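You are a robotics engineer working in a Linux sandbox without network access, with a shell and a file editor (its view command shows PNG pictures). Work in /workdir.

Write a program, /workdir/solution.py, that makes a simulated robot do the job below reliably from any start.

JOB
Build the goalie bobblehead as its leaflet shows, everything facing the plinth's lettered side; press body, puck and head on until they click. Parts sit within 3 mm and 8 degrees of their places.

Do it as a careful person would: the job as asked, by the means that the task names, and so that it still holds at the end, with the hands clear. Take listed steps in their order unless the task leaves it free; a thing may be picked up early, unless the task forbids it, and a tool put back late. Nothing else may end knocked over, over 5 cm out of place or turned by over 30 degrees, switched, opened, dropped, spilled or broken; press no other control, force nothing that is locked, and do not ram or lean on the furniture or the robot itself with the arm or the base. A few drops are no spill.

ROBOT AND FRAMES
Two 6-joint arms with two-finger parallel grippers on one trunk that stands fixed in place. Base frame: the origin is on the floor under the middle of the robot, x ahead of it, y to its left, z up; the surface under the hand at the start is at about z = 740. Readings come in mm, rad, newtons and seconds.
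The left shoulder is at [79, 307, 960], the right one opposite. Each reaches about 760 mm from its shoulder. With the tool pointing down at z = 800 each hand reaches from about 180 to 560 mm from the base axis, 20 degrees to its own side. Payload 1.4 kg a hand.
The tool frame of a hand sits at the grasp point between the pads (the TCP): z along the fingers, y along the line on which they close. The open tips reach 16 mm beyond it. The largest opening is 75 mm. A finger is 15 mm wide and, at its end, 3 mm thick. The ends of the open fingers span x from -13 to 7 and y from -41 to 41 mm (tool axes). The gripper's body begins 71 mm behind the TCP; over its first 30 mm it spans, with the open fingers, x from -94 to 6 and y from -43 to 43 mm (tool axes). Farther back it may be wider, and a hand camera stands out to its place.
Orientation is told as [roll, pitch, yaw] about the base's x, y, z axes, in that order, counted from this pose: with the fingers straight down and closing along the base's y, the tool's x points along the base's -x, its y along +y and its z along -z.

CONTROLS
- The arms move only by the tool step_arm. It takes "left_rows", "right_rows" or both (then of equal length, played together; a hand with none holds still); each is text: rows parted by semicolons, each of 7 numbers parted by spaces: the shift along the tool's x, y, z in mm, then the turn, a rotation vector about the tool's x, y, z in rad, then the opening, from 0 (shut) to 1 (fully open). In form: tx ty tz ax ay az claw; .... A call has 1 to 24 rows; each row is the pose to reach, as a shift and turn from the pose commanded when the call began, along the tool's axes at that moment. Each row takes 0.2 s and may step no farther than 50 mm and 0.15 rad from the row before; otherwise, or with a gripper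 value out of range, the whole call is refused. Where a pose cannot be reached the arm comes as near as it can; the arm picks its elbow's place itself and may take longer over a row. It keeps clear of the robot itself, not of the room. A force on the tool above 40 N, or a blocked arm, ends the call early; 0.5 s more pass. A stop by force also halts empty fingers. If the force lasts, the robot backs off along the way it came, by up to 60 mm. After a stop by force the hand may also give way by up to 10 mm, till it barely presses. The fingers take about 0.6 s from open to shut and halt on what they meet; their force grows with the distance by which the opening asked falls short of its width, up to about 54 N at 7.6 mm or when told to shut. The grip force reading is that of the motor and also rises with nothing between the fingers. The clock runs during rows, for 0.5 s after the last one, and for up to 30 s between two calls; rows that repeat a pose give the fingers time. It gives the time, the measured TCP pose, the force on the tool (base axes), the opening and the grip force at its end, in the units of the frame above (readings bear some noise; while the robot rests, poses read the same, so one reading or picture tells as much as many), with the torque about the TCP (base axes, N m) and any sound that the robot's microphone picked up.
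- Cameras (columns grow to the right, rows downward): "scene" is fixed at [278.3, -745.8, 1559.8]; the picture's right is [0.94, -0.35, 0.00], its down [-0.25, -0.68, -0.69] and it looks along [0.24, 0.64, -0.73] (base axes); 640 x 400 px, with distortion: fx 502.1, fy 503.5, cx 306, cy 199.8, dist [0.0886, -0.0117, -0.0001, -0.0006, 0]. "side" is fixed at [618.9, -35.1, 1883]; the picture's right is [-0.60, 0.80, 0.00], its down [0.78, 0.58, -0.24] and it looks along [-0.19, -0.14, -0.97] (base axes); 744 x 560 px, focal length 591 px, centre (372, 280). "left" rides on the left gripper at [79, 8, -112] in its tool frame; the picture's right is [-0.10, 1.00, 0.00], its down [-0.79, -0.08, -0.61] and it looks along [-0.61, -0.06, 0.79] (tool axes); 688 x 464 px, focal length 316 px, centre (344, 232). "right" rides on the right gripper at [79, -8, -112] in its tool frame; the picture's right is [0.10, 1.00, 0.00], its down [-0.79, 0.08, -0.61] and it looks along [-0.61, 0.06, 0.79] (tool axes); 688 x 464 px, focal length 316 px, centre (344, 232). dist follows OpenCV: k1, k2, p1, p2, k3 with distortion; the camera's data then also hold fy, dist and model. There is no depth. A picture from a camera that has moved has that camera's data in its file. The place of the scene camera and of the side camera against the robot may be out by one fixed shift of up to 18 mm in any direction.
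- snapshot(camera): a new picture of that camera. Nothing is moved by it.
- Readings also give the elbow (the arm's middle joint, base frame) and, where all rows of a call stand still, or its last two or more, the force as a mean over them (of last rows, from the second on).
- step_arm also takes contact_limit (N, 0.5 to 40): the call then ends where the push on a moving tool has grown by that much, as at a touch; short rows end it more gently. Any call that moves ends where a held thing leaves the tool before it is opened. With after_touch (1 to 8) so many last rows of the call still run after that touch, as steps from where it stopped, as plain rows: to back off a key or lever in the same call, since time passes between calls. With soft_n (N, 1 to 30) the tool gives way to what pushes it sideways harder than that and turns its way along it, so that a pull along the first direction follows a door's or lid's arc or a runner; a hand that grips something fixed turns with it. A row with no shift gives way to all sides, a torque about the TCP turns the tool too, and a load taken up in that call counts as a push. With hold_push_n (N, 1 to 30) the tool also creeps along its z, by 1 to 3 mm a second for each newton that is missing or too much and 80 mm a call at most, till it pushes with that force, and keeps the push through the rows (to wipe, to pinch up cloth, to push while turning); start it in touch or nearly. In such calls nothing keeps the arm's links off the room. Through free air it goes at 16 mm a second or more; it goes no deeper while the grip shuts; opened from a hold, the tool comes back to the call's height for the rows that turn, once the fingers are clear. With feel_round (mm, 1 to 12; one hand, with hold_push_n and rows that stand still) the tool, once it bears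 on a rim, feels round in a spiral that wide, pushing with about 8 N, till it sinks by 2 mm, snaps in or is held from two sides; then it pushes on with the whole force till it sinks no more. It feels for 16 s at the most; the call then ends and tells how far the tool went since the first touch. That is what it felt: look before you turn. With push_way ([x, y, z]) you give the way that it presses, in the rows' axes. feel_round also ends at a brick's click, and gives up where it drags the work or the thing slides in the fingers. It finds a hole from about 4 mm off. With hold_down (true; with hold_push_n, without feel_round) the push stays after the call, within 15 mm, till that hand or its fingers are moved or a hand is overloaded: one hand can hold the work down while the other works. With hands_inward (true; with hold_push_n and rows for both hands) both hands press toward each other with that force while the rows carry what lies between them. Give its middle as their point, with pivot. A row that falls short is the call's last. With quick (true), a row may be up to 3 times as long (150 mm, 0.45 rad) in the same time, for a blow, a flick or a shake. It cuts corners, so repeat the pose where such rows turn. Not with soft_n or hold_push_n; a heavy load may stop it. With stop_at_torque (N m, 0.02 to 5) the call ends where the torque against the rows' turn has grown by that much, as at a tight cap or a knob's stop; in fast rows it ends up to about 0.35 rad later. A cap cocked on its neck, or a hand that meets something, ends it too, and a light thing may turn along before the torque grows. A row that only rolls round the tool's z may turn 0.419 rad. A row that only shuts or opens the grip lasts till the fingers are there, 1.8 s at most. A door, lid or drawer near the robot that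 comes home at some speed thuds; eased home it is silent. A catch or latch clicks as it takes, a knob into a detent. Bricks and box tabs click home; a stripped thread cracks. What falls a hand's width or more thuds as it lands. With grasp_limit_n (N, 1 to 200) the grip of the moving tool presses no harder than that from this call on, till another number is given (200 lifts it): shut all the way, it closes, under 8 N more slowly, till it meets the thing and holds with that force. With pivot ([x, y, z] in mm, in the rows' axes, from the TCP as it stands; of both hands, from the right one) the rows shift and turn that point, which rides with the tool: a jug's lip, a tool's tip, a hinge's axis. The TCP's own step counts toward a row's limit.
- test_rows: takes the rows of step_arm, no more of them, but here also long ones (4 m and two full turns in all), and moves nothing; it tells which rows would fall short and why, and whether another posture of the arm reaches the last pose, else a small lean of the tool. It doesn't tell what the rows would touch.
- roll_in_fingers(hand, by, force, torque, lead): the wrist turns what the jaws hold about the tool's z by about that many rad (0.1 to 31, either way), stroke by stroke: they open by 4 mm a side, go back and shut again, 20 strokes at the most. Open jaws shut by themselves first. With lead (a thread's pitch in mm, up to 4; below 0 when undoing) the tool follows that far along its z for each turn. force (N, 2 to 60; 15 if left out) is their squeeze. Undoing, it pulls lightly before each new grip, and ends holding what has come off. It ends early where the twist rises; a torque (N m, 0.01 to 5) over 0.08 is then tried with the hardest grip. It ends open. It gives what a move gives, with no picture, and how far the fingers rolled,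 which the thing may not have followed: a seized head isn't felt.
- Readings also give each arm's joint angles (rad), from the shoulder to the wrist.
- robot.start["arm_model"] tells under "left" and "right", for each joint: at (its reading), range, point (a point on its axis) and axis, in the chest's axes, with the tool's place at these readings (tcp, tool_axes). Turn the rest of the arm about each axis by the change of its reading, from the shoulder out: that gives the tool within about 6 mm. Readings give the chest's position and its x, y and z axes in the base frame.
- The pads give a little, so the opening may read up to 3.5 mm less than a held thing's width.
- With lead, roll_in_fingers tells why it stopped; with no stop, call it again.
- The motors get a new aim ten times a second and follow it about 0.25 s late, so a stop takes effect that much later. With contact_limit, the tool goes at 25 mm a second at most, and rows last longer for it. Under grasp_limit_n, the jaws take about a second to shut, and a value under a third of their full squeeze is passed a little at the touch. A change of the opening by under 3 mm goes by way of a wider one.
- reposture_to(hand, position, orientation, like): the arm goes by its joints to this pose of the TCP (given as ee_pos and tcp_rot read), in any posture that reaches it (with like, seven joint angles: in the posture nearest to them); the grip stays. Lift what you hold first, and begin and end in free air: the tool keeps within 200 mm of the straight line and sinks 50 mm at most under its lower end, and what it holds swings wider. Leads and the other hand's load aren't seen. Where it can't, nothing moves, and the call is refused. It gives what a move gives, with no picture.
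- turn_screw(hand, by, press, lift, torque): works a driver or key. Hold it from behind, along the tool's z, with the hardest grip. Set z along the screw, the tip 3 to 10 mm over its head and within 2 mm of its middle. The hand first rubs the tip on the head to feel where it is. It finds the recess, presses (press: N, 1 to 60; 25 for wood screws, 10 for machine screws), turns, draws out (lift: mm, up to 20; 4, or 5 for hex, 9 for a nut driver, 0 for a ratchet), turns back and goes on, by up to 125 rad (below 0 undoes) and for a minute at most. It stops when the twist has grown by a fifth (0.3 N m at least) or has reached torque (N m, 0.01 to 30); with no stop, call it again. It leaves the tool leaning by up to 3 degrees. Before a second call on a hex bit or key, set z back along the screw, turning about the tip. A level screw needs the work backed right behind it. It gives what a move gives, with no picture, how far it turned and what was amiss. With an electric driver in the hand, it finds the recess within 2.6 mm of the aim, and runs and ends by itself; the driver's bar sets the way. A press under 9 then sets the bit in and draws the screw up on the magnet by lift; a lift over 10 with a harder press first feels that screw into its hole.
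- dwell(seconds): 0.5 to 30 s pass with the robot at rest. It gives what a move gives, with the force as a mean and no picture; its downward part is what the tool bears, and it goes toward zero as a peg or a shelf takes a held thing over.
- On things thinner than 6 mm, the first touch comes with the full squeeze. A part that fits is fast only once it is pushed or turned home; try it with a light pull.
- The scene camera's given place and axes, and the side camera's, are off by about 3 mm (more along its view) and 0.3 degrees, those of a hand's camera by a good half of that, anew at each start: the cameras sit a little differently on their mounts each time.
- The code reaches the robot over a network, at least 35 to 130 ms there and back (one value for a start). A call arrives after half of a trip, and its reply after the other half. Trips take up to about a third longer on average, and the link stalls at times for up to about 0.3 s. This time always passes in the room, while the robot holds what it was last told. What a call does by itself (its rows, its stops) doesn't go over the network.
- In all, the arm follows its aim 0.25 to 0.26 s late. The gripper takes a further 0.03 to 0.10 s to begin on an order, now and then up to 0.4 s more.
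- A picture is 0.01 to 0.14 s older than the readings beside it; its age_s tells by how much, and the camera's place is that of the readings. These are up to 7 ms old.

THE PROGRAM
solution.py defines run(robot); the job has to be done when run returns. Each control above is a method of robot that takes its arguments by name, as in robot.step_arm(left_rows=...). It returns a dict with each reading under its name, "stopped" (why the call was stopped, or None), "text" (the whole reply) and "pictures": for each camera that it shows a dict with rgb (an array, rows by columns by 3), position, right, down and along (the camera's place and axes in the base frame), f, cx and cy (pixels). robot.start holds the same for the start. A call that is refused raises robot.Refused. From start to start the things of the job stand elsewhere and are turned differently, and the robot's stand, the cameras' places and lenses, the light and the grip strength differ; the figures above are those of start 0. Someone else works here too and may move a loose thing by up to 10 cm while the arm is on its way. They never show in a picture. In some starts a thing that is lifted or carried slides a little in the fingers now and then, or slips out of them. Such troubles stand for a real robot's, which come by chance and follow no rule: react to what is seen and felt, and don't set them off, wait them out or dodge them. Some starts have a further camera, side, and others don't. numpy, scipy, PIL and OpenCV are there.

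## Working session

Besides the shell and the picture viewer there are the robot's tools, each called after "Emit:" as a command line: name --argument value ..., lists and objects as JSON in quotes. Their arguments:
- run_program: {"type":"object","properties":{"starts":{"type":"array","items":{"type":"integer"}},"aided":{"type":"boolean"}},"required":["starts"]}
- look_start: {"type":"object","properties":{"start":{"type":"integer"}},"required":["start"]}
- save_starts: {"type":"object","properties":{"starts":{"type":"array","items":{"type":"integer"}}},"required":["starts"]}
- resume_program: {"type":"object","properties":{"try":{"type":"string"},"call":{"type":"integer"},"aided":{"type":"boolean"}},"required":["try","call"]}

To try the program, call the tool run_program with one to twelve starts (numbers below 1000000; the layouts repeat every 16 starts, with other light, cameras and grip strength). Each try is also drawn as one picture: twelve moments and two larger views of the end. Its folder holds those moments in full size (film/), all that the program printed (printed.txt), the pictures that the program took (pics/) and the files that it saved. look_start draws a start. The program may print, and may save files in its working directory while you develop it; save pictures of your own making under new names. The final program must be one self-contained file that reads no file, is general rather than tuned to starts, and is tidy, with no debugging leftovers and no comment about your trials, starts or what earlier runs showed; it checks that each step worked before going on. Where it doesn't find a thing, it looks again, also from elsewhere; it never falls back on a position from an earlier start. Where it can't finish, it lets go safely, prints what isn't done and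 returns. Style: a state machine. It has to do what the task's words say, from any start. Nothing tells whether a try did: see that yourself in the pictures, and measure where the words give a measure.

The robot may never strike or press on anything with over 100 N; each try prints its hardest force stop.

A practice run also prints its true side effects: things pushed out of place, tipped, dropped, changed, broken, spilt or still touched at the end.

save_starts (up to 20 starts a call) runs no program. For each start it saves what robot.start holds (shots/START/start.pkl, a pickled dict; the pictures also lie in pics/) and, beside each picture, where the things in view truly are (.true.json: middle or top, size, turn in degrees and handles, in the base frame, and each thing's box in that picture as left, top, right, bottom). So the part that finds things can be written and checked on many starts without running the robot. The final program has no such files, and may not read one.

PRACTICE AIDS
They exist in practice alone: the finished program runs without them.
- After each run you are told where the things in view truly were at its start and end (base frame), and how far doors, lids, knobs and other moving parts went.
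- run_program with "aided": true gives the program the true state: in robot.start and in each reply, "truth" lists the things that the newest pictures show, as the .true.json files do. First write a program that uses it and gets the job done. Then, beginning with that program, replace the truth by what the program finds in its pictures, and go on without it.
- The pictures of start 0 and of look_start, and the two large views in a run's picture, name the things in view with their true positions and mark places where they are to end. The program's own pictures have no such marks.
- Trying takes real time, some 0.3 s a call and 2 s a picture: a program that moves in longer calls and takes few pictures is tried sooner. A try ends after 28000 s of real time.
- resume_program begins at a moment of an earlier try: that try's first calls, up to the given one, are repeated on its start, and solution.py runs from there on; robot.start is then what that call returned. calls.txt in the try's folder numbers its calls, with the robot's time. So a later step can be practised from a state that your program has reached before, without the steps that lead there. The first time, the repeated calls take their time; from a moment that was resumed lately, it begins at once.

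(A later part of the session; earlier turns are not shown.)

```bash
cd /workdir && ls && wc -l src/*.py dev/*.py && cat build.sh && cat src/a_geo.py src/b_models.py
```

```text
__pycache__
build.sh
dev
log.sh
pics
runs
shots
solution.py
src
start0
sum.sh
   219 src/a_geo.py
    75 src/b_models.py
   253 src/c_vision.py
    94 src/e_kin.py
   163 src/f_belief.py
   101 src/g_arm.py
   134 src/h_room.py
   124 src/i_plan.py
   170 src/j_sight.py
   124 src/k_skills.py
   256 src/l_job.py
     1 dev/aided.py
    12 dev/an1.py
    24 dev/an2.py
    14 dev/an3.py
    14 dev/an4.py
    22 dev/an5.py
    27 dev/an6.py
    19 dev/an7.py
    30 dev/an8.py
    32 dev/an9.py
    85 dev/base.py
     5 dev/drv.py
    22 dev/dry.py
     4 dev/ed.py
     7 dev/edge.py
    12 dev/far.py
    10 dev/fit_body.py
    10 dev/fit_head.py
    67 dev/fitdev.py
   129 dev/geo.py
    32 dev/grip.py
   117 dev/hooks.py
    15 dev/inhand.py
    70 dev/lib.py
    29 dev/lib2.py
     8 dev/looks.py
    25 dev/models.py
    17 dev/mont.py
    58 dev/motion0.py
    38 dev/par.py
    31 dev/resid.py
    21 dev/util.py
    43 dev/x1.py
    21 dev/x2.py
    24 dev/x3.py
  2808 total
#!/bin/bash
cd /workdir; cat src/*.py > solution.py; for f in "$@"; do cat dev/$f.py >> solution.py; done; python3 -m py_compile solution.py && wc -l solution.py
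"""Builds the goalie bobblehead: backdrop, body, stick, puck and head, in the leaflet's order.

The hand cameras fit solid models of the parts to their pictures. A Kalman filter joins these
fits with the arms' readings, so it knows the parts, the grips and the arms' own errors together.
A state machine plans a grip for each part, steers it over its seat by sight and presses it home.
Lengths are in mm, angles in rad. A part's x runs to its viewer's right, y to its back, z up.
"""
import contextlib
import copy
import functools
import itertools
from collections import namedtuple

import cv2
import numpy as np
from scipy import ndimage
from scipy.spatial import Delaunay
from scipy.spatial.distance import cdist
from scipy.spatial.transform import Rotation

TABLE = 740.0
UP = np.array([0.0, 0.0, 1.0])


class Trouble(Exception):
    """A step did not work."""


# ---------------------------------------------------------------- poses

def unit(v):
    return v / np.maximum(np.linalg.norm(v, axis=-1, keepdims=True), 1e-12)


def shift(x=0.0, y=0.0, z=0.0):
    x, y, z = np.broadcast_arrays(x, y, z)
    T = np.tile(np.eye(4), x.shape + (1, 1))
    T[..., :3, 3] = np.stack([x, y, z], -1)
    return T


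def turn(axis, angle):
    i, j = {'x': (1, 2), 'y': (2, 0), 'z': (0, 1)}[axis]
    T = np.tile(np.eye(4), np.shape(angle) + (1, 1))
    T[..., i, i] = T[..., j, j] = np.cos(angle)
    T[..., j, i] = np.sin(angle)
    T[..., i, j] = -np.sin(angle)
    return T


def pose(position, rotation):
    T = shift(*position)
    T[:3, :3] = Rotation.from_matrix(rotation).as_matrix()
    return T


def inv(T):
    return np.linalg.inv(T)


def apply(T, points):
    return np.asarray(points, float) @ np.swapaxes(T[..., :3, :3], -1, -2) + (
        T[:3, 3] if T.ndim == 2 else T[..., None, :3, 3])


def twist(v):
    return pose(v[:3], Rotation.from_rotvec(v[3:]).as_matrix())


def untwist(T):
    return np.r_[T[:3, 3], Rotation.from_matrix(T[:3, :3]).as_rotvec()]


def adjoint(T):
    """Turns a small motion told in the frame T into the same motion told in T's parent frame."""
    R = T[:3, :3]
    return np.block([[R, np.cross(T[:3, 3], R.T).T], [np.zeros((3, 3)), R]])


def heading(T):
    return np.arctan2(T[..., 1, 0], T[..., 0, 0])


def wrap(angle):
    return (angle + np.pi) % (2 * np.pi) - np.pi


def stand(x, y, yaw):
    return shift(x, y, TABLE) @ turn('z', yaw)


def standing(T):
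    return T[2, 2] > 0.99 and abs(T[2, 3] - TABLE) < 3


ROUND = np.arange(24) * np.pi / 12
FINGERS_DOWN = turn('y', np.pi)

# ---------------------------------------------------------------- solids

PURPLE, GREEN, WHITE, BLACK, GREY, ORANGE, WOOD, GLOSS, HOLE, STEEL = range(10)
Solid = namedtuple('Solid', 'round paint centre half axes')


def ball(paint, centre, radii):
    return [Solid(3, paint, centre, np.ones(3) * radii, np.eye(3))]


def box(paint, centre, half, lean=0.0):
    return [Solid(0, paint, centre, half, turn('y', lean)[:3, :3])]


def rod(paint, a, b, radius):
    a, b = np.array(a, float), np.array(b, float)
    z = unit(b - a)
    x = unit(np.cross([0.31, 0.73, 0.11], z))
    half = (radius, radius, np.linalg.norm(b - a) / 2)
    return [Solid(2, paint, (a + b) / 2, half, np.c_[x, np.cross(z, x), z])]


class Shape:
    """A union of boxes, cylinders and ellipsoids, which are round along 0, 2 or 3 of their axes."""

    def __init__(self, solids):
        self.round, self.paint, self.centre, self.half, self.axes = map(np.array, zip(*solids))
        self.scale = self.axes * self.half[:, None, :]
        self.unscale = inv(self.scale)
        self.radius = np.where(self.round == 3, self.half.max(1), np.linalg.norm(self.half, axis=1))
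        extent = np.abs(self.scale).sum(2)
        self.low, self.high = (self.centre - extent).min(0), (self.centre + extent).max(0)
        self.middle = (self.low + self.high) / 2
        self.corners = np.array(list(itertools.product(*zip(self.low, self.high))))

    def cast(self, eye, rays):
        """Each ray's nearest hit: how far along the ray (inf for none), which solid, which face."""
        depth = np.full(len(rays), np.inf)
        solid, face = np.full(len(rays), -1), np.zeros(len(rays), int)
        to = self.centre - eye
        near = (to @ unit(rays).T) ** 2 > ((to ** 2).sum(1) - self.radius ** 2)[:, None]
        for i in np.flatnonzero(near.any(1)):
            k, m = np.flatnonzero(near[i]), self.round[i]
            o, d = self.unscale[i] @ -to[i], rays[k] @ self.unscale[i].T
            enter, leave = np.full(len(k), -np.inf), np.full(len(k), np.inf)
            side = np.zeros(len(k), int)
            with np.errstate(divide='ignore', invalid='ignore'):
                if m:
                    a, b = (d[:, :m] ** 2).sum(1), d[:, :m] @ o[:m]
                    root = np.sqrt(b * b - a * (o[:m] @ o[:m] - 1))
                    enter, leave = (-b - root) / a, (-b + root) / a
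                for j in range(m, 3):
                    t = (-1 - o[j]) / d[:, j], (1 - o[j]) / d[:, j]
                    side[np.minimum(*t) > enter] = j + 1
                    enter, leave = np.maximum(enter, np.minimum(*t)), np.minimum(leave, np.maximum(*t))
                hit = (enter <= leave) & (enter > 0) & (enter < depth[k])
            depth[k[hit]], solid[k[hit]], face[k[hit]] = enter[hit], i, side[hit]
        return depth, solid, face

    def rims(self, eye, step):
        """Points about `step` apart on each solid's rim as the eye sees it: places, tangents, solids."""
        pieces, axis = [], np.eye(3)

        def line(i, middle, half):
            n = int(2 * np.linalg.norm(half * self.half[i]) / step)
            t = (2 * np.arange(n)[:, None] + 1 - n) / max(n, 1)
            pieces.append((middle + t * half, np.tile(half, (n, 1)), np.full(n, i)))

        def ring(i, middle, x, y):
            n = max(6, int(np.pi * np.linalg.norm(np.array([x, y]) * self.half[i], axis=1).sum() / step))
            t = np.arange(n)[:, None] * 2 * np.pi / n
            pieces.append((middle + x * np.cos(t) + y * np.sin(t), y * np.cos(t) - x * np.sin(t), np.full(n, i)))

        for i, m in enumerate(self.round):
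            o = self.unscale[i] @ (eye - self.centre[i])
            if m == 0:
                o[2] *= self.paint[i] != HOLE    # a slot's far rim is chamfered and shows no clear edge
                for j, a, b in itertools.product(range(3), (-1, 1), (-1, 1)):
                    if a * o[j - 1] > 1 or b * o[j - 2] > 1:
                        line(i, a * axis[j - 1] + b * axis[j - 2], axis[j])
                continue
            o[m:] = 0
            square = max(o @ o, 1.0)
            x = np.sqrt(1 - 1 / square) * unit(np.cross(o, UP if m == 2 else [0.3, 0.5, 0.8]))
            if m == 3:
                ring(i, o / square, x, np.cross(unit(o), x))
                continue
            for side in (-1, 1):
                ring(i, side * UP, axis[0], axis[1])
                line(i, o / square + side * x, UP)
        place, tangent, solid = map(np.concatenate, zip(*pieces))
        scale = self.scale[solid]
        return (self.centre[solid] + np.einsum('nij,nj->ni', scale, place),
                unit(np.einsum('nij,nj->ni', scale, tangent)), solid)

    def lying(self, down):
        """The pose, about a spot on the table, in which the shape lies with this direction of it downward."""
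        T = pose((0, 0, 0), Rotation.align_vectors([-UP, (1, 0, 0)], [unit(np.array(down, float)), (1, 0.01, 0)], [1e3, 1])[0].as_matrix())
        span = np.abs(T[2, :3] @ self.scale)
        flat = np.arange(3) >= self.round[:, None]
        depth = np.linalg.norm(span * ~flat, axis=1) + (span * flat).sum(1) - self.centre @ T[2, :3]
        return shift(*-apply(T, self.middle)[:2], depth.max()) @ T

    def distance(self, points, radii=0.0):
        """Signed gap between spheres and the surface; far off, their gap to the bounding box."""
        gap = np.linalg.norm(np.maximum(np.maximum(self.low - points, points - self.high), 0), axis=-1)
        near = gap - radii < 35
        p, least = points[near], np.inf
        for m, centre, half, axes in zip(self.round, self.centre, self.half, self.axes) if len(p) else ():
            v = (p - centre) @ axes + 1e-9
            if m == 3:
                k = np.linalg.norm(v / half, axis=1)
                d = np.maximum(k * (k - 1) / np.linalg.norm(v / half ** 2, axis=1), (np.abs(v) - half).max(1))
            else:
                v = np.c_[np.hypot(v[:, 0], v[:, 1]), np.abs(v[:, 2])] - half[1:] if m else np.abs(v) - half
                d = np.linalg.norm(np.maximum(v, 0), axis=1) + np.minimum(v.max(1), 0)
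            least = np.minimum(least, d)
        gap[near] = least
        return gap - radii




# ---------------------------------------------------------------- the kit

def slot(x, y, z, half_length, half_width):
    return box(HOLE, (x, y, z), (half_length, half_width, 0.02))


def body_solids():
    solids = (box(GREY, (0, 0, 4.6), (20, 12, 4.6)) + ball(BLACK, (0, 0, 49.8), (19, 12.5, 10.6))
              + ball(PURPLE, (0, 0, 69.1), (19.5, 13.5, 24.7)) + ball(WHITE, (0, -14, 65.8), (4.4, 0.3, 3.6))
              + box(WHITE, (-21.2, -17.9, 57.6), (6.9, 2.4, 9.7)) + ball(ORANGE, (22, -16, 59.8), (9, 6.3, 10.1))
              + ball(BLACK, (0, 0, 90.1), (8.8, 8.8, 3.1)) + rod(STEEL, (0, 0, 92), (0, 0, 126), 4)
              + rod(WHITE, (0, 0, 126.4), (0, 0, 135.6), 4.4))
    for s in (-1, 1):
        elbow = (22.9 * s, -2.2, 65.9)
        solids += (box(WHITE, (10.5 * s, -1, 28.1), (6.9, 7.8, 18.9)) + ball(GREEN, (16.1 * s, 0, 80.9), (8.3, 8.3, 9))
                   + rod(PURPLE, (18.6 * s, 0, 78.8), elbow, 6.4) + ball(PURPLE, elbow, 6.4)
                   + rod(PURPLE, elbow, (21.3 * s, -14.1, 58.4), 5.5)
                   + ball(WHITE, (5.8 * s, -14, 69.8), (1.8, 0.3, 2.3)) + ball(WHITE, (2.2 * s, -14, 73.2), (1.8, 0.3, 2.3)))
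        for z in (19, 28, 37):
            solids += box(GREEN, (10.5 * s, -1, z), (8.1, 9, 0.8))
    return solids


def head_solids():
    solids = (rod(BLACK, (0, 0, 0), (0, 0, 6.1), 13.9) + ball(WHITE, (0, 0, 29.9), (21, 20.2, 25))
              + ball(WHITE, (0, -17.2, 17.9), (10.5, 10.9, 9)) + ball(BLACK, (0, -27.1, 20.5), (4.6, 2.8, 2.5))
              + ball(PURPLE, (0, 1.2, 44.8), (23.6, 26.3, 18.1)) + ball(PURPLE, (0, 4.7, 39.5), (22.8, 22.5, 13.8))
              + rod(PURPLE, (0, 3.4, 22.9), (0, 3.4, 41.2), 19.7))
    for s in (-1, 1):
        solids += (ball(WHITE, (21.1 * s, -0.6, 57.2), (8.5, 3.7, 8.6)) + ball(WHITE, (6.9 * s, -4, 18.4), 14.4)
                   + ball(BLACK, (8.5 * s, -18.6, 30.3), 1.8) + ball(PURPLE, (22.4 * s, -3.7, 37), (1.4, 5.8, 5.3)))
    stripe = [(0, 0.2 - 28.1 * np.cos(a), 42.1 + 21.2 * np.sin(a)) for a in np.radians(np.linspace(22, 178, 9))]
    for a, b in zip(stripe, stripe[1:]):
        solids += rod(GREEN, a, b, 1.1)
    return solids


SHAFT_LEAN = 0.19
SHAPES = {name: Shape(solids) for name, solids in {
    'plinth': (box(GLOSS, (0, 0, 10.35), (47.95, 43, 7.65)) + slot(0, 34, 18, 37.45, 2.9) + slot(0, 0, 18, 21.2, 13.05)
               + slot(-6, -31, 18, 21.35, 3.1) + rod(STEEL, (33, -29, 18), (33, -29, 24), 1.35)),
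    'rest': box(WOOD, (0, 0, 8), (100, 25, 8)) + slot(47.5, 0, 16, 37, 2.5) + slot(-50.5, 0, 16, 21, 2.5),
    'backdrop': (box(GREY, (0, 0, 45), (35.55, 2, 44.55)) + box(PURPLE, (0, -2, 37.7), (35.3, 0.02, 32.7))
                 + box(GREEN, (0, -2, 79.95), (35.5, 0.02, 9.55))),
    'body': body_solids(),
    'stick': (box(BLACK, (0, 0, 6), (20, 2, 6)) + box(WOOD, (-17.8, 0, 26.5), (4.9, 1.95, 17.5), -SHAFT_LEAN)
              + box(WOOD, (-24.2, 0, 60), (3, 1.9, 20), -SHAFT_LEAN)),
    'puck': rod(BLACK, (0, 0, 0), (0, 0, 10), 8.9),
    'head': head_solids()}.items()}

# The thin light lines of the net that is printed on the backdrop, as pairs of ends.
NET = np.array([[(x, -2, 6), (x, -2, 66)] for x in 7.79 * np.arange(-3.5, 4)]
               + [[(-34, -2, z), (34, -2, z)] for z in 10.7 + 8 * np.arange(8)])

# A seat: what a part goes on, where it ends, how far it slides in, and whether it clicks.
Seat = namedtuple('Seat', 'base pose depth clicks')
IN_REST = {'backdrop': Seat('rest', shift(47.5, 0, 6), 10, False),
           'stick': Seat('rest', shift(-50.5, 0, 7), 9, False)}
SEATS = {'backdrop': Seat('plinth', shift(0, 34, 6), 12, False),    # in the leaflet's order
         'body': Seat('plinth', shift(0, 0, 11), 7, True),
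         'stick': Seat('plinth', shift(-6, -31, 9), 9, False),
         'puck': Seat('plinth', shift(33, -29, 18), 6, True),
         'head': Seat('body', shift(0, 0, 100.5), 35.5, True)}

# The point by which a thing is looked for: its middle, or the backdrop's for the rest.
MARKS = {**{name: shape.middle for name, shape in SHAPES.items()}, 'rest': np.array([47.5, 0, 30])}

# The directions of a part that may point down when it has fallen.
DOWN = {'backdrop': [(0, 1, 0), (0, -1, 0)],
        'stick': [(0, 1, 0), (0, -1, 0)],
        'puck': [(0, 1, 0), (0, 0, 1)],
        'body': [(0, 1, 0), (0, -1, -0.25), (1, 0.3, -0.2), (-1, 0.3, -0.2), (1, -0.6, -0.3), (-1, -0.6, -0.3)],
        'head': [way for way in itertools.product((-1, 0, 1), repeat=3) if any(way)]}
```

```bash
cd /workdir && cat src/c_vision.py src/e_kin.py
```

```text
# ---------------------------------------------------------------- pictures

# Each paint is a blend of two Gaussians: mean and spread of warmth, purpleness and log brightness,
# all measured against the table. The last two rows are for the table and for everything else.
COLOURS = np.array([
    [(-.16, .24, -.6, .17, .10, .6), (-.32, .51, -.7, .12, .22, .5)],
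    [(0.0, -.32, .1, .18, .14, .45), (.50, -.74, -.3, .25, .20, .4)],
    [(-.10, -.01, -.1, .10, .04, .4), (-.28, -.02, .6, .08, .03, .4)],
    [(-.35, .03, -.6, .09, .05, .55), (-.04, .08, -1.5, .18, .08, .6)],
    [(-.18, 0.0, -.3, .10, .03, .4), (-.36, -.01, .3, .09, .04, .4)],
    [(.33, -.05, -.3, .13, .04, .35), (.58, -.12, -.6, .13, .05, .4)],
    [(.35, -.09, -.2, .14, .04, .45), (.15, -.05, .2, .10, .03, .3)],
    [(0.0, .17, -1.5, .18, .09, .5), (-.36, .08, -.2, .08, .08, .7)],
    [(-.38, .04, -.6, .07, .05, .8), (-.33, .17, -1.7, .12, .10, .7)],
    [(-.24, -.01, .3, .13, .03, .5), (-.24, .07, -.7, .12, .07, .6)],
    [(.02, 0.0, 0.0, .08, .025, .2), (.05, 0.0, -.2, .14, .035, .5)],
    [(-.25, -.02, .5, .14, .04, .5), (-.10, 0.0, -.4, .35, .25, .9)]], np.float32)
FINGER_HULLS = np.array([
    [(7, 0, 16), (7, 3, 16), (-2, 0, 16), (-14, 0, 1), (-55, 1, -35), (7, 26, -48), (3, 27, -70), (3, 1, -70)],
    [(-55, 1, -35), (-94, 1, -44), (-94, 1, -70), (3, 1, -70), (3, 27, -70), (3, 27, -58), (3, 1, -58), (-55, 20, -50)]])
FINGER_RIM = np.array([(-42, 1.8, -24), (-14, -0.8, 1), (-2, -0.65, 14.1), (7, -0.3, 14.1), (7, 2.3, 14.1),
                       (7, 7.0, -12.2), (7, 19.5, -42)])
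PALM_HULL = np.array(list(itertools.product((6, -94), (-46, 46), (-56, -120))))
Outline = namedtuple('Outline', 'points uv normal paints')
LINE = -2    # in place of the paints beside an edge, for a thin light line


def sample(image, uv):
    uv = np.asarray(uv, np.float32)
    return cv2.remap(image, uv[..., 0], uv[..., 1], cv2.INTER_LINEAR, borderMode=cv2.BORDER_REPLICATE)


def blur(image, sigma):
    return cv2.GaussianBlur(image, (0, 0), sigma)


def contrast(a, b):
    """The step between two colours, with a change of hue counting threefold, and that per brightness."""
    mean, step = (a + b) / 2, b - a
    along = (step * unit(mean + 5)).sum(-1)
    size = np.sqrt(np.maximum(9 * (step ** 2).sum(-1) - 8 * along ** 2, 0))
    return size, size / (mean.mean(-1) + 12)


def paint_odds(colour):
    """For each paint, the chance that a pixel shows it and not the background; last, that it is the table."""
    mean, spread = COLOURS[..., :3].reshape(-1, 3), COLOURS[..., 3:].reshape(-1, 3)
    square = colour ** 2 @ spread.T ** -2 - 2 * colour @ (mean / spread ** 2).T + ((mean / spread) ** 2).sum(1)
    density = np.exp(-0.5 * np.minimum(square, 60)) / spread.prod(1)
    density = density[..., ::2] + density[..., 1::2]
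    table, other = 0.7 * density[..., -2:-1], 0.3 * density[..., -1:] + 0.01
    return np.concatenate([density[..., :-2] / (density[..., :-2] + table + other), table / (table + other)], -1)


class View:
    """A picture, its colours measured against the table's, and where the hand is not in the way."""

    def __init__(self, picture, table_tint=None):
        self.rgb = picture['rgb'].astype(np.float32)
        self.f, self.centre = picture['f'], np.array([picture['cx'], picture['cy']]) - 0.5
        self.clear = np.ones(self.rgb.shape[:2], np.float32)
        colour = np.log(blur(self.rgb, 0.8) + 3) @ np.float32([[.57, .82, .333], [.25, -1.39, .333], [-.82, .57, .333]])
        tint = colour[::4, ::4, :2].reshape(-1, 2)
        self.tint, spread = ((0.6, 0.09), 0.25) if table_tint is None else (table_tint, 0.1)
        for spread in (spread, 0.12, 0.08):
            weight = np.exp(-0.5 * ((tint - self.tint) ** 2).sum(1) / spread ** 2)
            self.tint = (weight @ tint + 300 * np.array(self.tint)) / (weight.sum() + 300)
        colour[..., :2] -= self.tint
        wood = np.exp(-0.5 * (colour[::8, ::8, :2] ** 2).sum(-1) / 0.08 ** 2) + 1e-4
        colour[..., 2] -= cv2.resize(blur(wood * colour[::8, ::8, 2], 8) / blur(wood, 8), self.size)
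        self.colour = colour

    @property
    def size(self):
        return self.rgb.shape[1::-1]

    def odds(self):
        return paint_odds(self.colour)

    def pixels(self, step=1):
        return np.dstack(np.meshgrid(*(np.arange(0, n, step) for n in self.size)))

    def project(self, points):
        return points[..., :2] / np.maximum(points[..., 2:], 1) * self.f + self.centre

    def rays(self, uv):
        return np.c_[(uv - self.centre) / self.f, np.ones(len(uv))]

    def shows(self, uv):
        inside = ((uv >= 2) & (uv < np.array(self.size) - 3)).all(-1)
        x, y = (uv * inside[..., None]).round().astype(int).T
        return inside & (self.clear[y, x].T > 0.5)

    def hide_hand(self, mount, opening):
        fingers = [(hull + [0, opening / 2, 0]) * [1, side, 1] for hull in FINGER_HULLS for side in (-1, 1)]
        for hull in [PALM_HULL, *fingers]:
            corners = self.project(apply(inv(mount), hull)).round().astype(np.int32)
            cv2.fillConvexPoly(self.clear, cv2.convexHull(corners), 0)
        self.clear = cv2.erode(self.clear, np.ones((5, 5), np.uint8))

    def window(self, middle, half, zoom):
        """The square round a pixel, made smaller by the factor zoom."""
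        part, n = copy.copy(self), int(half / zoom) + 1
        part.f, part.centre = self.f / zoom, (self.centre - middle) / zoom + n
        to_part = np.c_[np.eye(2) / zoom, n - middle / zoom]
        for name, soften, border in (('rgb', 0.6, 1), ('colour', 0.3, 1), ('clear', 0.01, 0)):
            image = blur(getattr(self, name), soften * zoom)
            setattr(part, name, cv2.warpAffine(image, to_part, (2 * n + 1, 2 * n + 1), borderMode=border))
        return part


def cast(scene, rays):
    """Nearest hits of a camera's rays in a list of (shape, pose): depth, which shape, solid, face, paint."""
    depth, hits = np.full(len(rays), np.inf), np.full((4, len(rays)), -1)
    for i, (shape, T) in enumerate(scene):
        d, solid, face = shape.cast(-T[:3, 3] @ T[:3, :3], rays @ T[:3, :3])
        k = d < depth
        depth[k], hits[:, k] = d[k], np.array([np.full(len(d), i), solid, face, shape.paint[solid]])[:, k]
    return depth, *hits


def normals(view, T, points, tangent):
    return unit(view.project(apply(T, points + 0.01 * tangent)) - view.project(apply(T, points)))[:, ::-1] * [1, -1]


def outline(view, scene, index, spacing=2.5):
    """The visible edges of one shape of a scene, with the paints on their two sides (-1: unknown)."""
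    shape, T = scene[index]
    eye = inv(T)[:3, 3]
    points, tangent, solid = shape.rims(eye, spacing * np.linalg.norm(eye - shape.middle) / view.f)
    seen = apply(T, points)
    uv, normal = view.project(seen), normals(view, T, points, tangent)
    k = np.flatnonzero(view.shows(uv) & (seen[:, 2] > 20))
    k = k[cast(scene, view.rays(uv[k]))[0] > seen[k, 2] - 0.4]
    sides = view.rays(np.r_[uv[k] - 0.7 * normal[k], uv[k] + 0.7 * normal[k]])
    _, owner, hit, face, paint = (a.reshape(2, -1) for a in cast(scene, sides))
    own = (owner == index) & (hit == solid[k])
    keep = own.any(0) & ((paint[0] != paint[1]) | (owner[0] != owner[1]) | (own.all(0) & (face[0] != face[1])))
    k = k[keep]
    return Outline(points[k], uv[k], normal[k], paint[:, keep].T)


def with_net(view, scene, index, edges):
    """A backdrop's outline together with the lines of its net, where they show apart."""
    T = scene[index][1]
    points = np.linspace(NET[:, 0], NET[:, 1], 24).reshape(-1, 3)
    tangent = np.tile(unit(NET[:, 1] - NET[:, 0]), (24, 1))
    seen, normal = apply(T, points), normals(view, T, points, tangent)
    uv = view.project(seen)
    apart = np.abs(((view.project(apply(T, points + 8 * np.abs(tangent[:, ::-1]))) - uv) * normal).sum(1))
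    k = view.shows(uv) & (apart > 6) & (cast(scene, view.rays(uv))[0] > seen[:, 2] - 0.4)
    return Outline(*map(np.concatenate, zip(edges, (points[k], uv[k], normal[k], np.full((k.sum(), 2), LINE)))))


def match(view, edges, sigma):
    """How far along its normal each edge lies in the picture, and how well it shows (0 to 1)."""
    t = np.arange(-int(2.5 * sigma) - 3, int(2.5 * sigma) + 3.1, 0.5)
    uv = edges.uv[:, None] + t[:, None] * edges.normal[:, None]
    rgb, odds = sample(view.rgb, uv), paint_odds(sample(view.colour, uv))
    strength, size = contrast(rgb[:, :-4], rgb[:, 4:])[1], contrast(rgb[:, :-4] ** 1.5, rgb[:, 4:] ** 1.5)[0]
    line, light = edges.paints[:, 0] == LINE, rgb[..., 1]
    size[line] = np.maximum(2 * light[:, 2:-2] - light[:, :-4] - light[:, 4:], 0)[line]
    strength[line] = 2 * size[line] / (light[line, 2:-2] + 12)
    left, mid, right, t, each = size[:, :-2], size[:, 1:-1], size[:, 2:], t[3:-3], np.arange(len(uv))
    merit = ((mid >= left) & (mid > right)) * (strength / (strength + 0.2))[:, 1:-1]
    first, second = (odds[each, :, paint] * (paint >= 0)[:, None] for paint in edges.paints.T)
    change = (first - second)[:, :-6] - (first - second)[:, 6:]
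    best = each, (merit * np.exp(1.5 * change.clip(-1, 1) - 0.5 * (t / sigma) ** 2)).argmax(1)
    vertex = (left - right)[best] / (2 * (left - 2 * mid + right)[best] - 1e-6)
    return t[best[1]] + 0.5 * np.clip(vertex, -0.5, 0.5), merit[best]


def pixel_jacobian(view, T, points, normal):
    """How edge points move along their normals in the picture when their shape moves in its own axes."""
    seen, normal = apply(T, points), np.broadcast_to(normal, (len(points), 2))
    pull = np.c_[normal, -(normal * seen[:, :2] / seen[:, 2:]).sum(1)] * view.f / seen[:, 2:] @ T[:3, :3]
    return np.c_[pull, np.cross(points, pull)]


class Finder:
    """Searches the piece of a picture where a group of shapes may be, by colours and edges together."""
    PAINTS = len(COLOURS) - 1

    def __init__(self, view, group, spread, others=()):
        self.spread, self.random = spread + 1e-8 * np.eye(6), np.random.default_rng(0)
        points = np.vstack([apply(T, shape.corners) for shape, T in group])
        uv = view.project(points).clip(-40, np.array(view.size) + 40)
        centre, radius = (uv.min(0) + uv.max(0)) / 2, np.ptp(uv, axis=0).max() / 2
        J = self.flow(view, group[0][1], points.mean(0, keepdims=True))[0]
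        doubt = min(np.sqrt(np.diag(J @ spread @ J.T).max()), 150)
        zoom = max(1, radius / 55, doubt / 25)
        self.view = view.window(centre, radius + 3 * doubt + 8 * zoom, zoom)
        pixels = self.view.pixels()
        hidden = cast(others, self.view.rays(pixels.reshape(-1, 2)))[0] < points[:, 2].mean()
        self.clear = self.view.clear * ~hidden.reshape(pixels.shape[:2])
        self.view.clear = np.ones_like(self.clear)
        steps = [1.3 * np.array([np.cos(a), np.sin(a)]) for a in np.arange(8) * np.pi / 8]
        edge = np.dstack([contrast(*(sample(self.view.rgb, pixels + s * step) for s in (-1, 1)))[1] for step in steps])
        edge = edge / (edge + 0.25)
        cues = np.dstack([2 * paint_odds(self.view.colour) - 1, 2 * edge - 1.4 * np.roll(edge, 4, axis=2) - 0.2])
        self.cues = [blur(cues * self.clear[..., None], sigma) for sigma in (2.2, 1.2, 0.7, 0.3)]

    @staticmethod
    def flow(view, T, points):
        return np.stack([pixel_jacobian(view, T, apply(inv(T), points), axis) for axis in np.eye(2)], 1)

    def template(self, group):
        """The cues that the group should show, as rows of point, pixel, cue and weight."""
        edges = [outline(self.view, group, i) for i in range(len(group))]
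        points = np.vstack([apply(T, e.points) for (_, T), e in zip(group, edges)])
        _, uv, normal, paints = map(np.concatenate, zip(*edges))
        way = (np.arctan2(normal[:, 1], normal[:, 0]) * 8 / np.pi).round() % 8
        outward = normal * np.where(paints[:, :1] < 0, -2.5, 2.5)
        pixels = self.random.uniform(uv.min(0), uv.max(0), (700, 2)) if len(uv) else uv
        depth, *_, paint = cast(group, self.view.rays(pixels))
        kinds = ((np.c_[points, uv, self.PAINTS + way], 0.5),
                 (np.c_[points, uv + outward, paints.max(1)][paints.min(1) < 0], -0.2),
                 (np.c_[self.view.rays(pixels) * depth.clip(0, 1e4)[:, None], pixels, paint][paint >= 0], 0.3))
        kinds = [(self.random.permutation(rows)[:160], weight) for rows, weight in kinds]
        return np.vstack([np.c_[rows, np.full(len(rows), weight / max(len(rows), 8))] for rows, weight in kinds])

    def search(self, group, draws=2000):
        """Shifts the group within its doubt. Returns the best score and the first shape's pose there."""
        rows, T = self.template(group), group[0][1]
        if len(rows) < 20:
            return 0.0, T
        root = np.linalg.cholesky(self.spread)
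        flow = (self.flow(self.view, T, rows[:, :3]) @ root).reshape(-1, 6)
        z = 1.3 * self.random.standard_normal((draws, 6))
        for cues, reach in zip(self.cues, (2.0, 1.0, 0.5, 0.5)):
            uv = rows[:, 3:5] + (z @ flow.T).reshape(len(z), -1, 2)
            x, y = (uv + 0.5).clip(0, len(cues) - 1).astype(int).transpose(2, 0, 1)
            share = np.maximum(self.clear[y, x] @ np.abs(rows[:, 6]), 0.45)
            score = cues[y, x, rows[:, 5].astype(int)] @ rows[:, 6] * 1.1 / (share + 0.1) - 0.003 * (z ** 2).sum(1)
            order = np.argsort(-score)[:int(10 * reach)]
            best, jitter = z[order[0]], np.linalg.cholesky(inv(np.eye(6) + flow.T @ flow / len(rows) / reach ** 2))
            z = np.r_[z[order], self.random.choice(z[order], draws // 3) + self.random.normal(size=(draws // 3, 6)) @ jitter.T]
        return score.max(), T @ twist(root @ best)


def finger_outline(view, T, opening):
    """The silhouettes of the two fingers, for a hand whose pose before the camera is T."""
    pieces = []
    for side in (-1, 1):
        rim = (FINGER_RIM + [0, opening / 2, 0]) * [1, side, 1]
        for a, b in zip(rim, rim[1:]):
            t = np.linspace(0, 1, int(np.linalg.norm(b - a) / 1.6) + 2)[1:-1, None]
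            pieces.append((a + t * (b - a), (b - a) * np.ones_like(t), np.tile([BLACK, -1][::side], t.shape)))
    points, tangent, paints = map(np.vstack, zip(*pieces))
    return Outline(points, view.project(apply(T, points)), normals(view, T, points, tangent), paints)



# ---------------------------------------------------------------- the arms' build

def beads(a, b, first, last=None):
    """A row of overlapping spheres (x, y, z, radius) whose radius runs from first to last."""
    a, b = np.r_[a, first], np.r_[b, last or first]
    spheres, t = [b], 0.0
    while t < 1:
        spheres.append(a + t * (b - a))
        t += max(1.2 * spheres[-1][3], 3.0) / np.linalg.norm(b[:3] - a[:3])
    return np.array(spheres)


WIDEST = 75.0
FINGER = np.vstack([
    beads((5, 1.5, 14.5), (-7, 14, -58), 1.5, 13.5), beads((2, 1.5, 14.5), (-30, 14, -58), 1.5, 13.5),
    beads((-8, 2.5, 3), (-55, 14, -58), 2.5, 13.5), beads((-1, 1.5, 14.5), (-52, 7, -35), 1.5, 6),
    beads((-52, 7, -38), (-86, 10, -52), 7, 8), beads((-7, 14, -58), (-81, 14, -58), 13.5)])
PALM = np.vstack(
    [beads((x, -30, -71), (x, 30, -71), 14) for x in (-7, -25, -44, -63, -81)]
    + [beads((-45, 0, -105), (-45, 0, -175), 33), beads((-15, 0, -125), (80, 0, -125), 9),
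       beads((85, -8, -122), (85, 8, -122), 17)])
UPPER_ARM, FOREARM = beads((0, 0, 140), (0, 0, 264), 52), beads((0, 0, 40), (0, 0, 252), 54)
WRIST = beads((-60, 0, 30), (-60, 0, 74), 45)


def hand_spheres(opening):
    finger = FINGER + [0, opening / 2, 0, 0]
    return np.vstack([finger, finger * [1, -1, 1, 1], PALM])


class Linkage:
    """An arm's kinematics from its foot on. Joints: azimuth, shoulder, elbow, wrist pitch, wrist yaw, roll."""
    SHOULDER, UPPER, FORE, CRANK, WRIST, OFFSET, TOOL = 20.0, 264.0, 252.24, 0.24017, 74.0, 44.0, 166.3
    AXES = (2, 1, 1, 1, 0, 2)
    LOW = np.array([-2.0, -1.0, 0.42, -1.53, -1.35, -2.05])
    HIGH = np.array([2.0, 2.05, 2.85, 1.53, 1.35, 2.05])
    GIVE = np.array([0, 0.7, 0.8, 9.5, 20, 0]) * 1.2e-5    # under the hand's weight, per mm of its lever

    def frames(self, q):
        """The frames of the six joints and of the tool."""
        q = np.moveaxis(np.asarray(q, float), -1, 0)
        chain = [turn('z', q[0]),
                 shift(x=self.SHOULDER) @ turn('y', q[1]),
                 shift(z=self.UPPER) @ turn('y', q[2] - self.CRANK),
                 shift(z=self.FORE) @ turn('y', q[3] + self.CRANK),
                 shift(z=self.WRIST) @ turn('x', q[4]),
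                 turn('z', q[5]),
                 shift(self.OFFSET, 0, self.TOOL)]
        return list(itertools.accumulate(chain, np.matmul))

    def forward(self, q):
        return self.frames(q)[-1]

    def jacobian(self, q):
        """The tool's motion, in its own axes, for a turn of each joint."""
        frames = self.frames(q)
        back = inv(frames[-1])
        return np.array([adjoint(back @ T)[:, 3 + axis] for T, axis in zip(frames, self.AXES)]).T

    def inverse(self, T):
        wrist = (T @ [-self.OFFSET, 0, -self.TOOL, 1])[..., :3]
        azimuth = np.arctan2(wrist[..., 1], wrist[..., 0])
        R = turn('z', -azimuth) @ T
        pitch = np.arctan2(R[..., 0, 2], R[..., 2, 2]) % (2 * np.pi)
        out = np.hypot(wrist[..., 0], wrist[..., 1]) - self.SHOULDER - self.WRIST * np.sin(pitch)
        rise = wrist[..., 2] - self.WRIST * np.cos(pitch)
        cosine = (out ** 2 + rise ** 2 - self.UPPER ** 2 - self.FORE ** 2) / (2 * self.UPPER * self.FORE)
        bend = np.arccos(np.clip(cosine, -1, 1))
        shoulder = np.arctan2(out, rise) - np.arctan2(self.FORE * np.sin(bend), self.UPPER + self.FORE * np.cos(bend))
        elbow = bend + self.CRANK
        return np.stack([azimuth, shoulder, elbow, pitch - shoulder - elbow,
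                         -np.arcsin(np.clip(R[..., 1, 2], -1, 1)), np.arctan2(R[..., 1, 0], R[..., 1, 1])], -1)

    def margin(self, q):
        """How far postures keep from the joints' limits; it is negative for a pose that is out of reach."""
        return np.minimum(q - self.LOW, self.HIGH - q).min(-1)

    def sag(self, q):
        frames = self.frames(q)
        middle = (frames[-1] @ [-self.OFFSET, 0, -110, 1])[..., :3]
        levers = [np.cross(middle - T[..., :3, 3], T[..., :3, axis])[..., 2] for T, axis in zip(frames, self.AXES)]
        return self.GIVE * np.stack(levers, -1)

    def spheres(self, q, hand):
        """Centres (postures x spheres x 3) and radii of spheres that fill the arm and the hand."""
        frames = self.frames(q)
        parts = ((frames[1], UPPER_ARM), (frames[2], FOREARM), (frames[3], WRIST), (frames[6], hand))
        return (np.concatenate([apply(T, s[:, :3]) for T, s in parts], -2),
                np.concatenate([s[:, 3] for _, s in parts]))


LINKAGE = Linkage()
```

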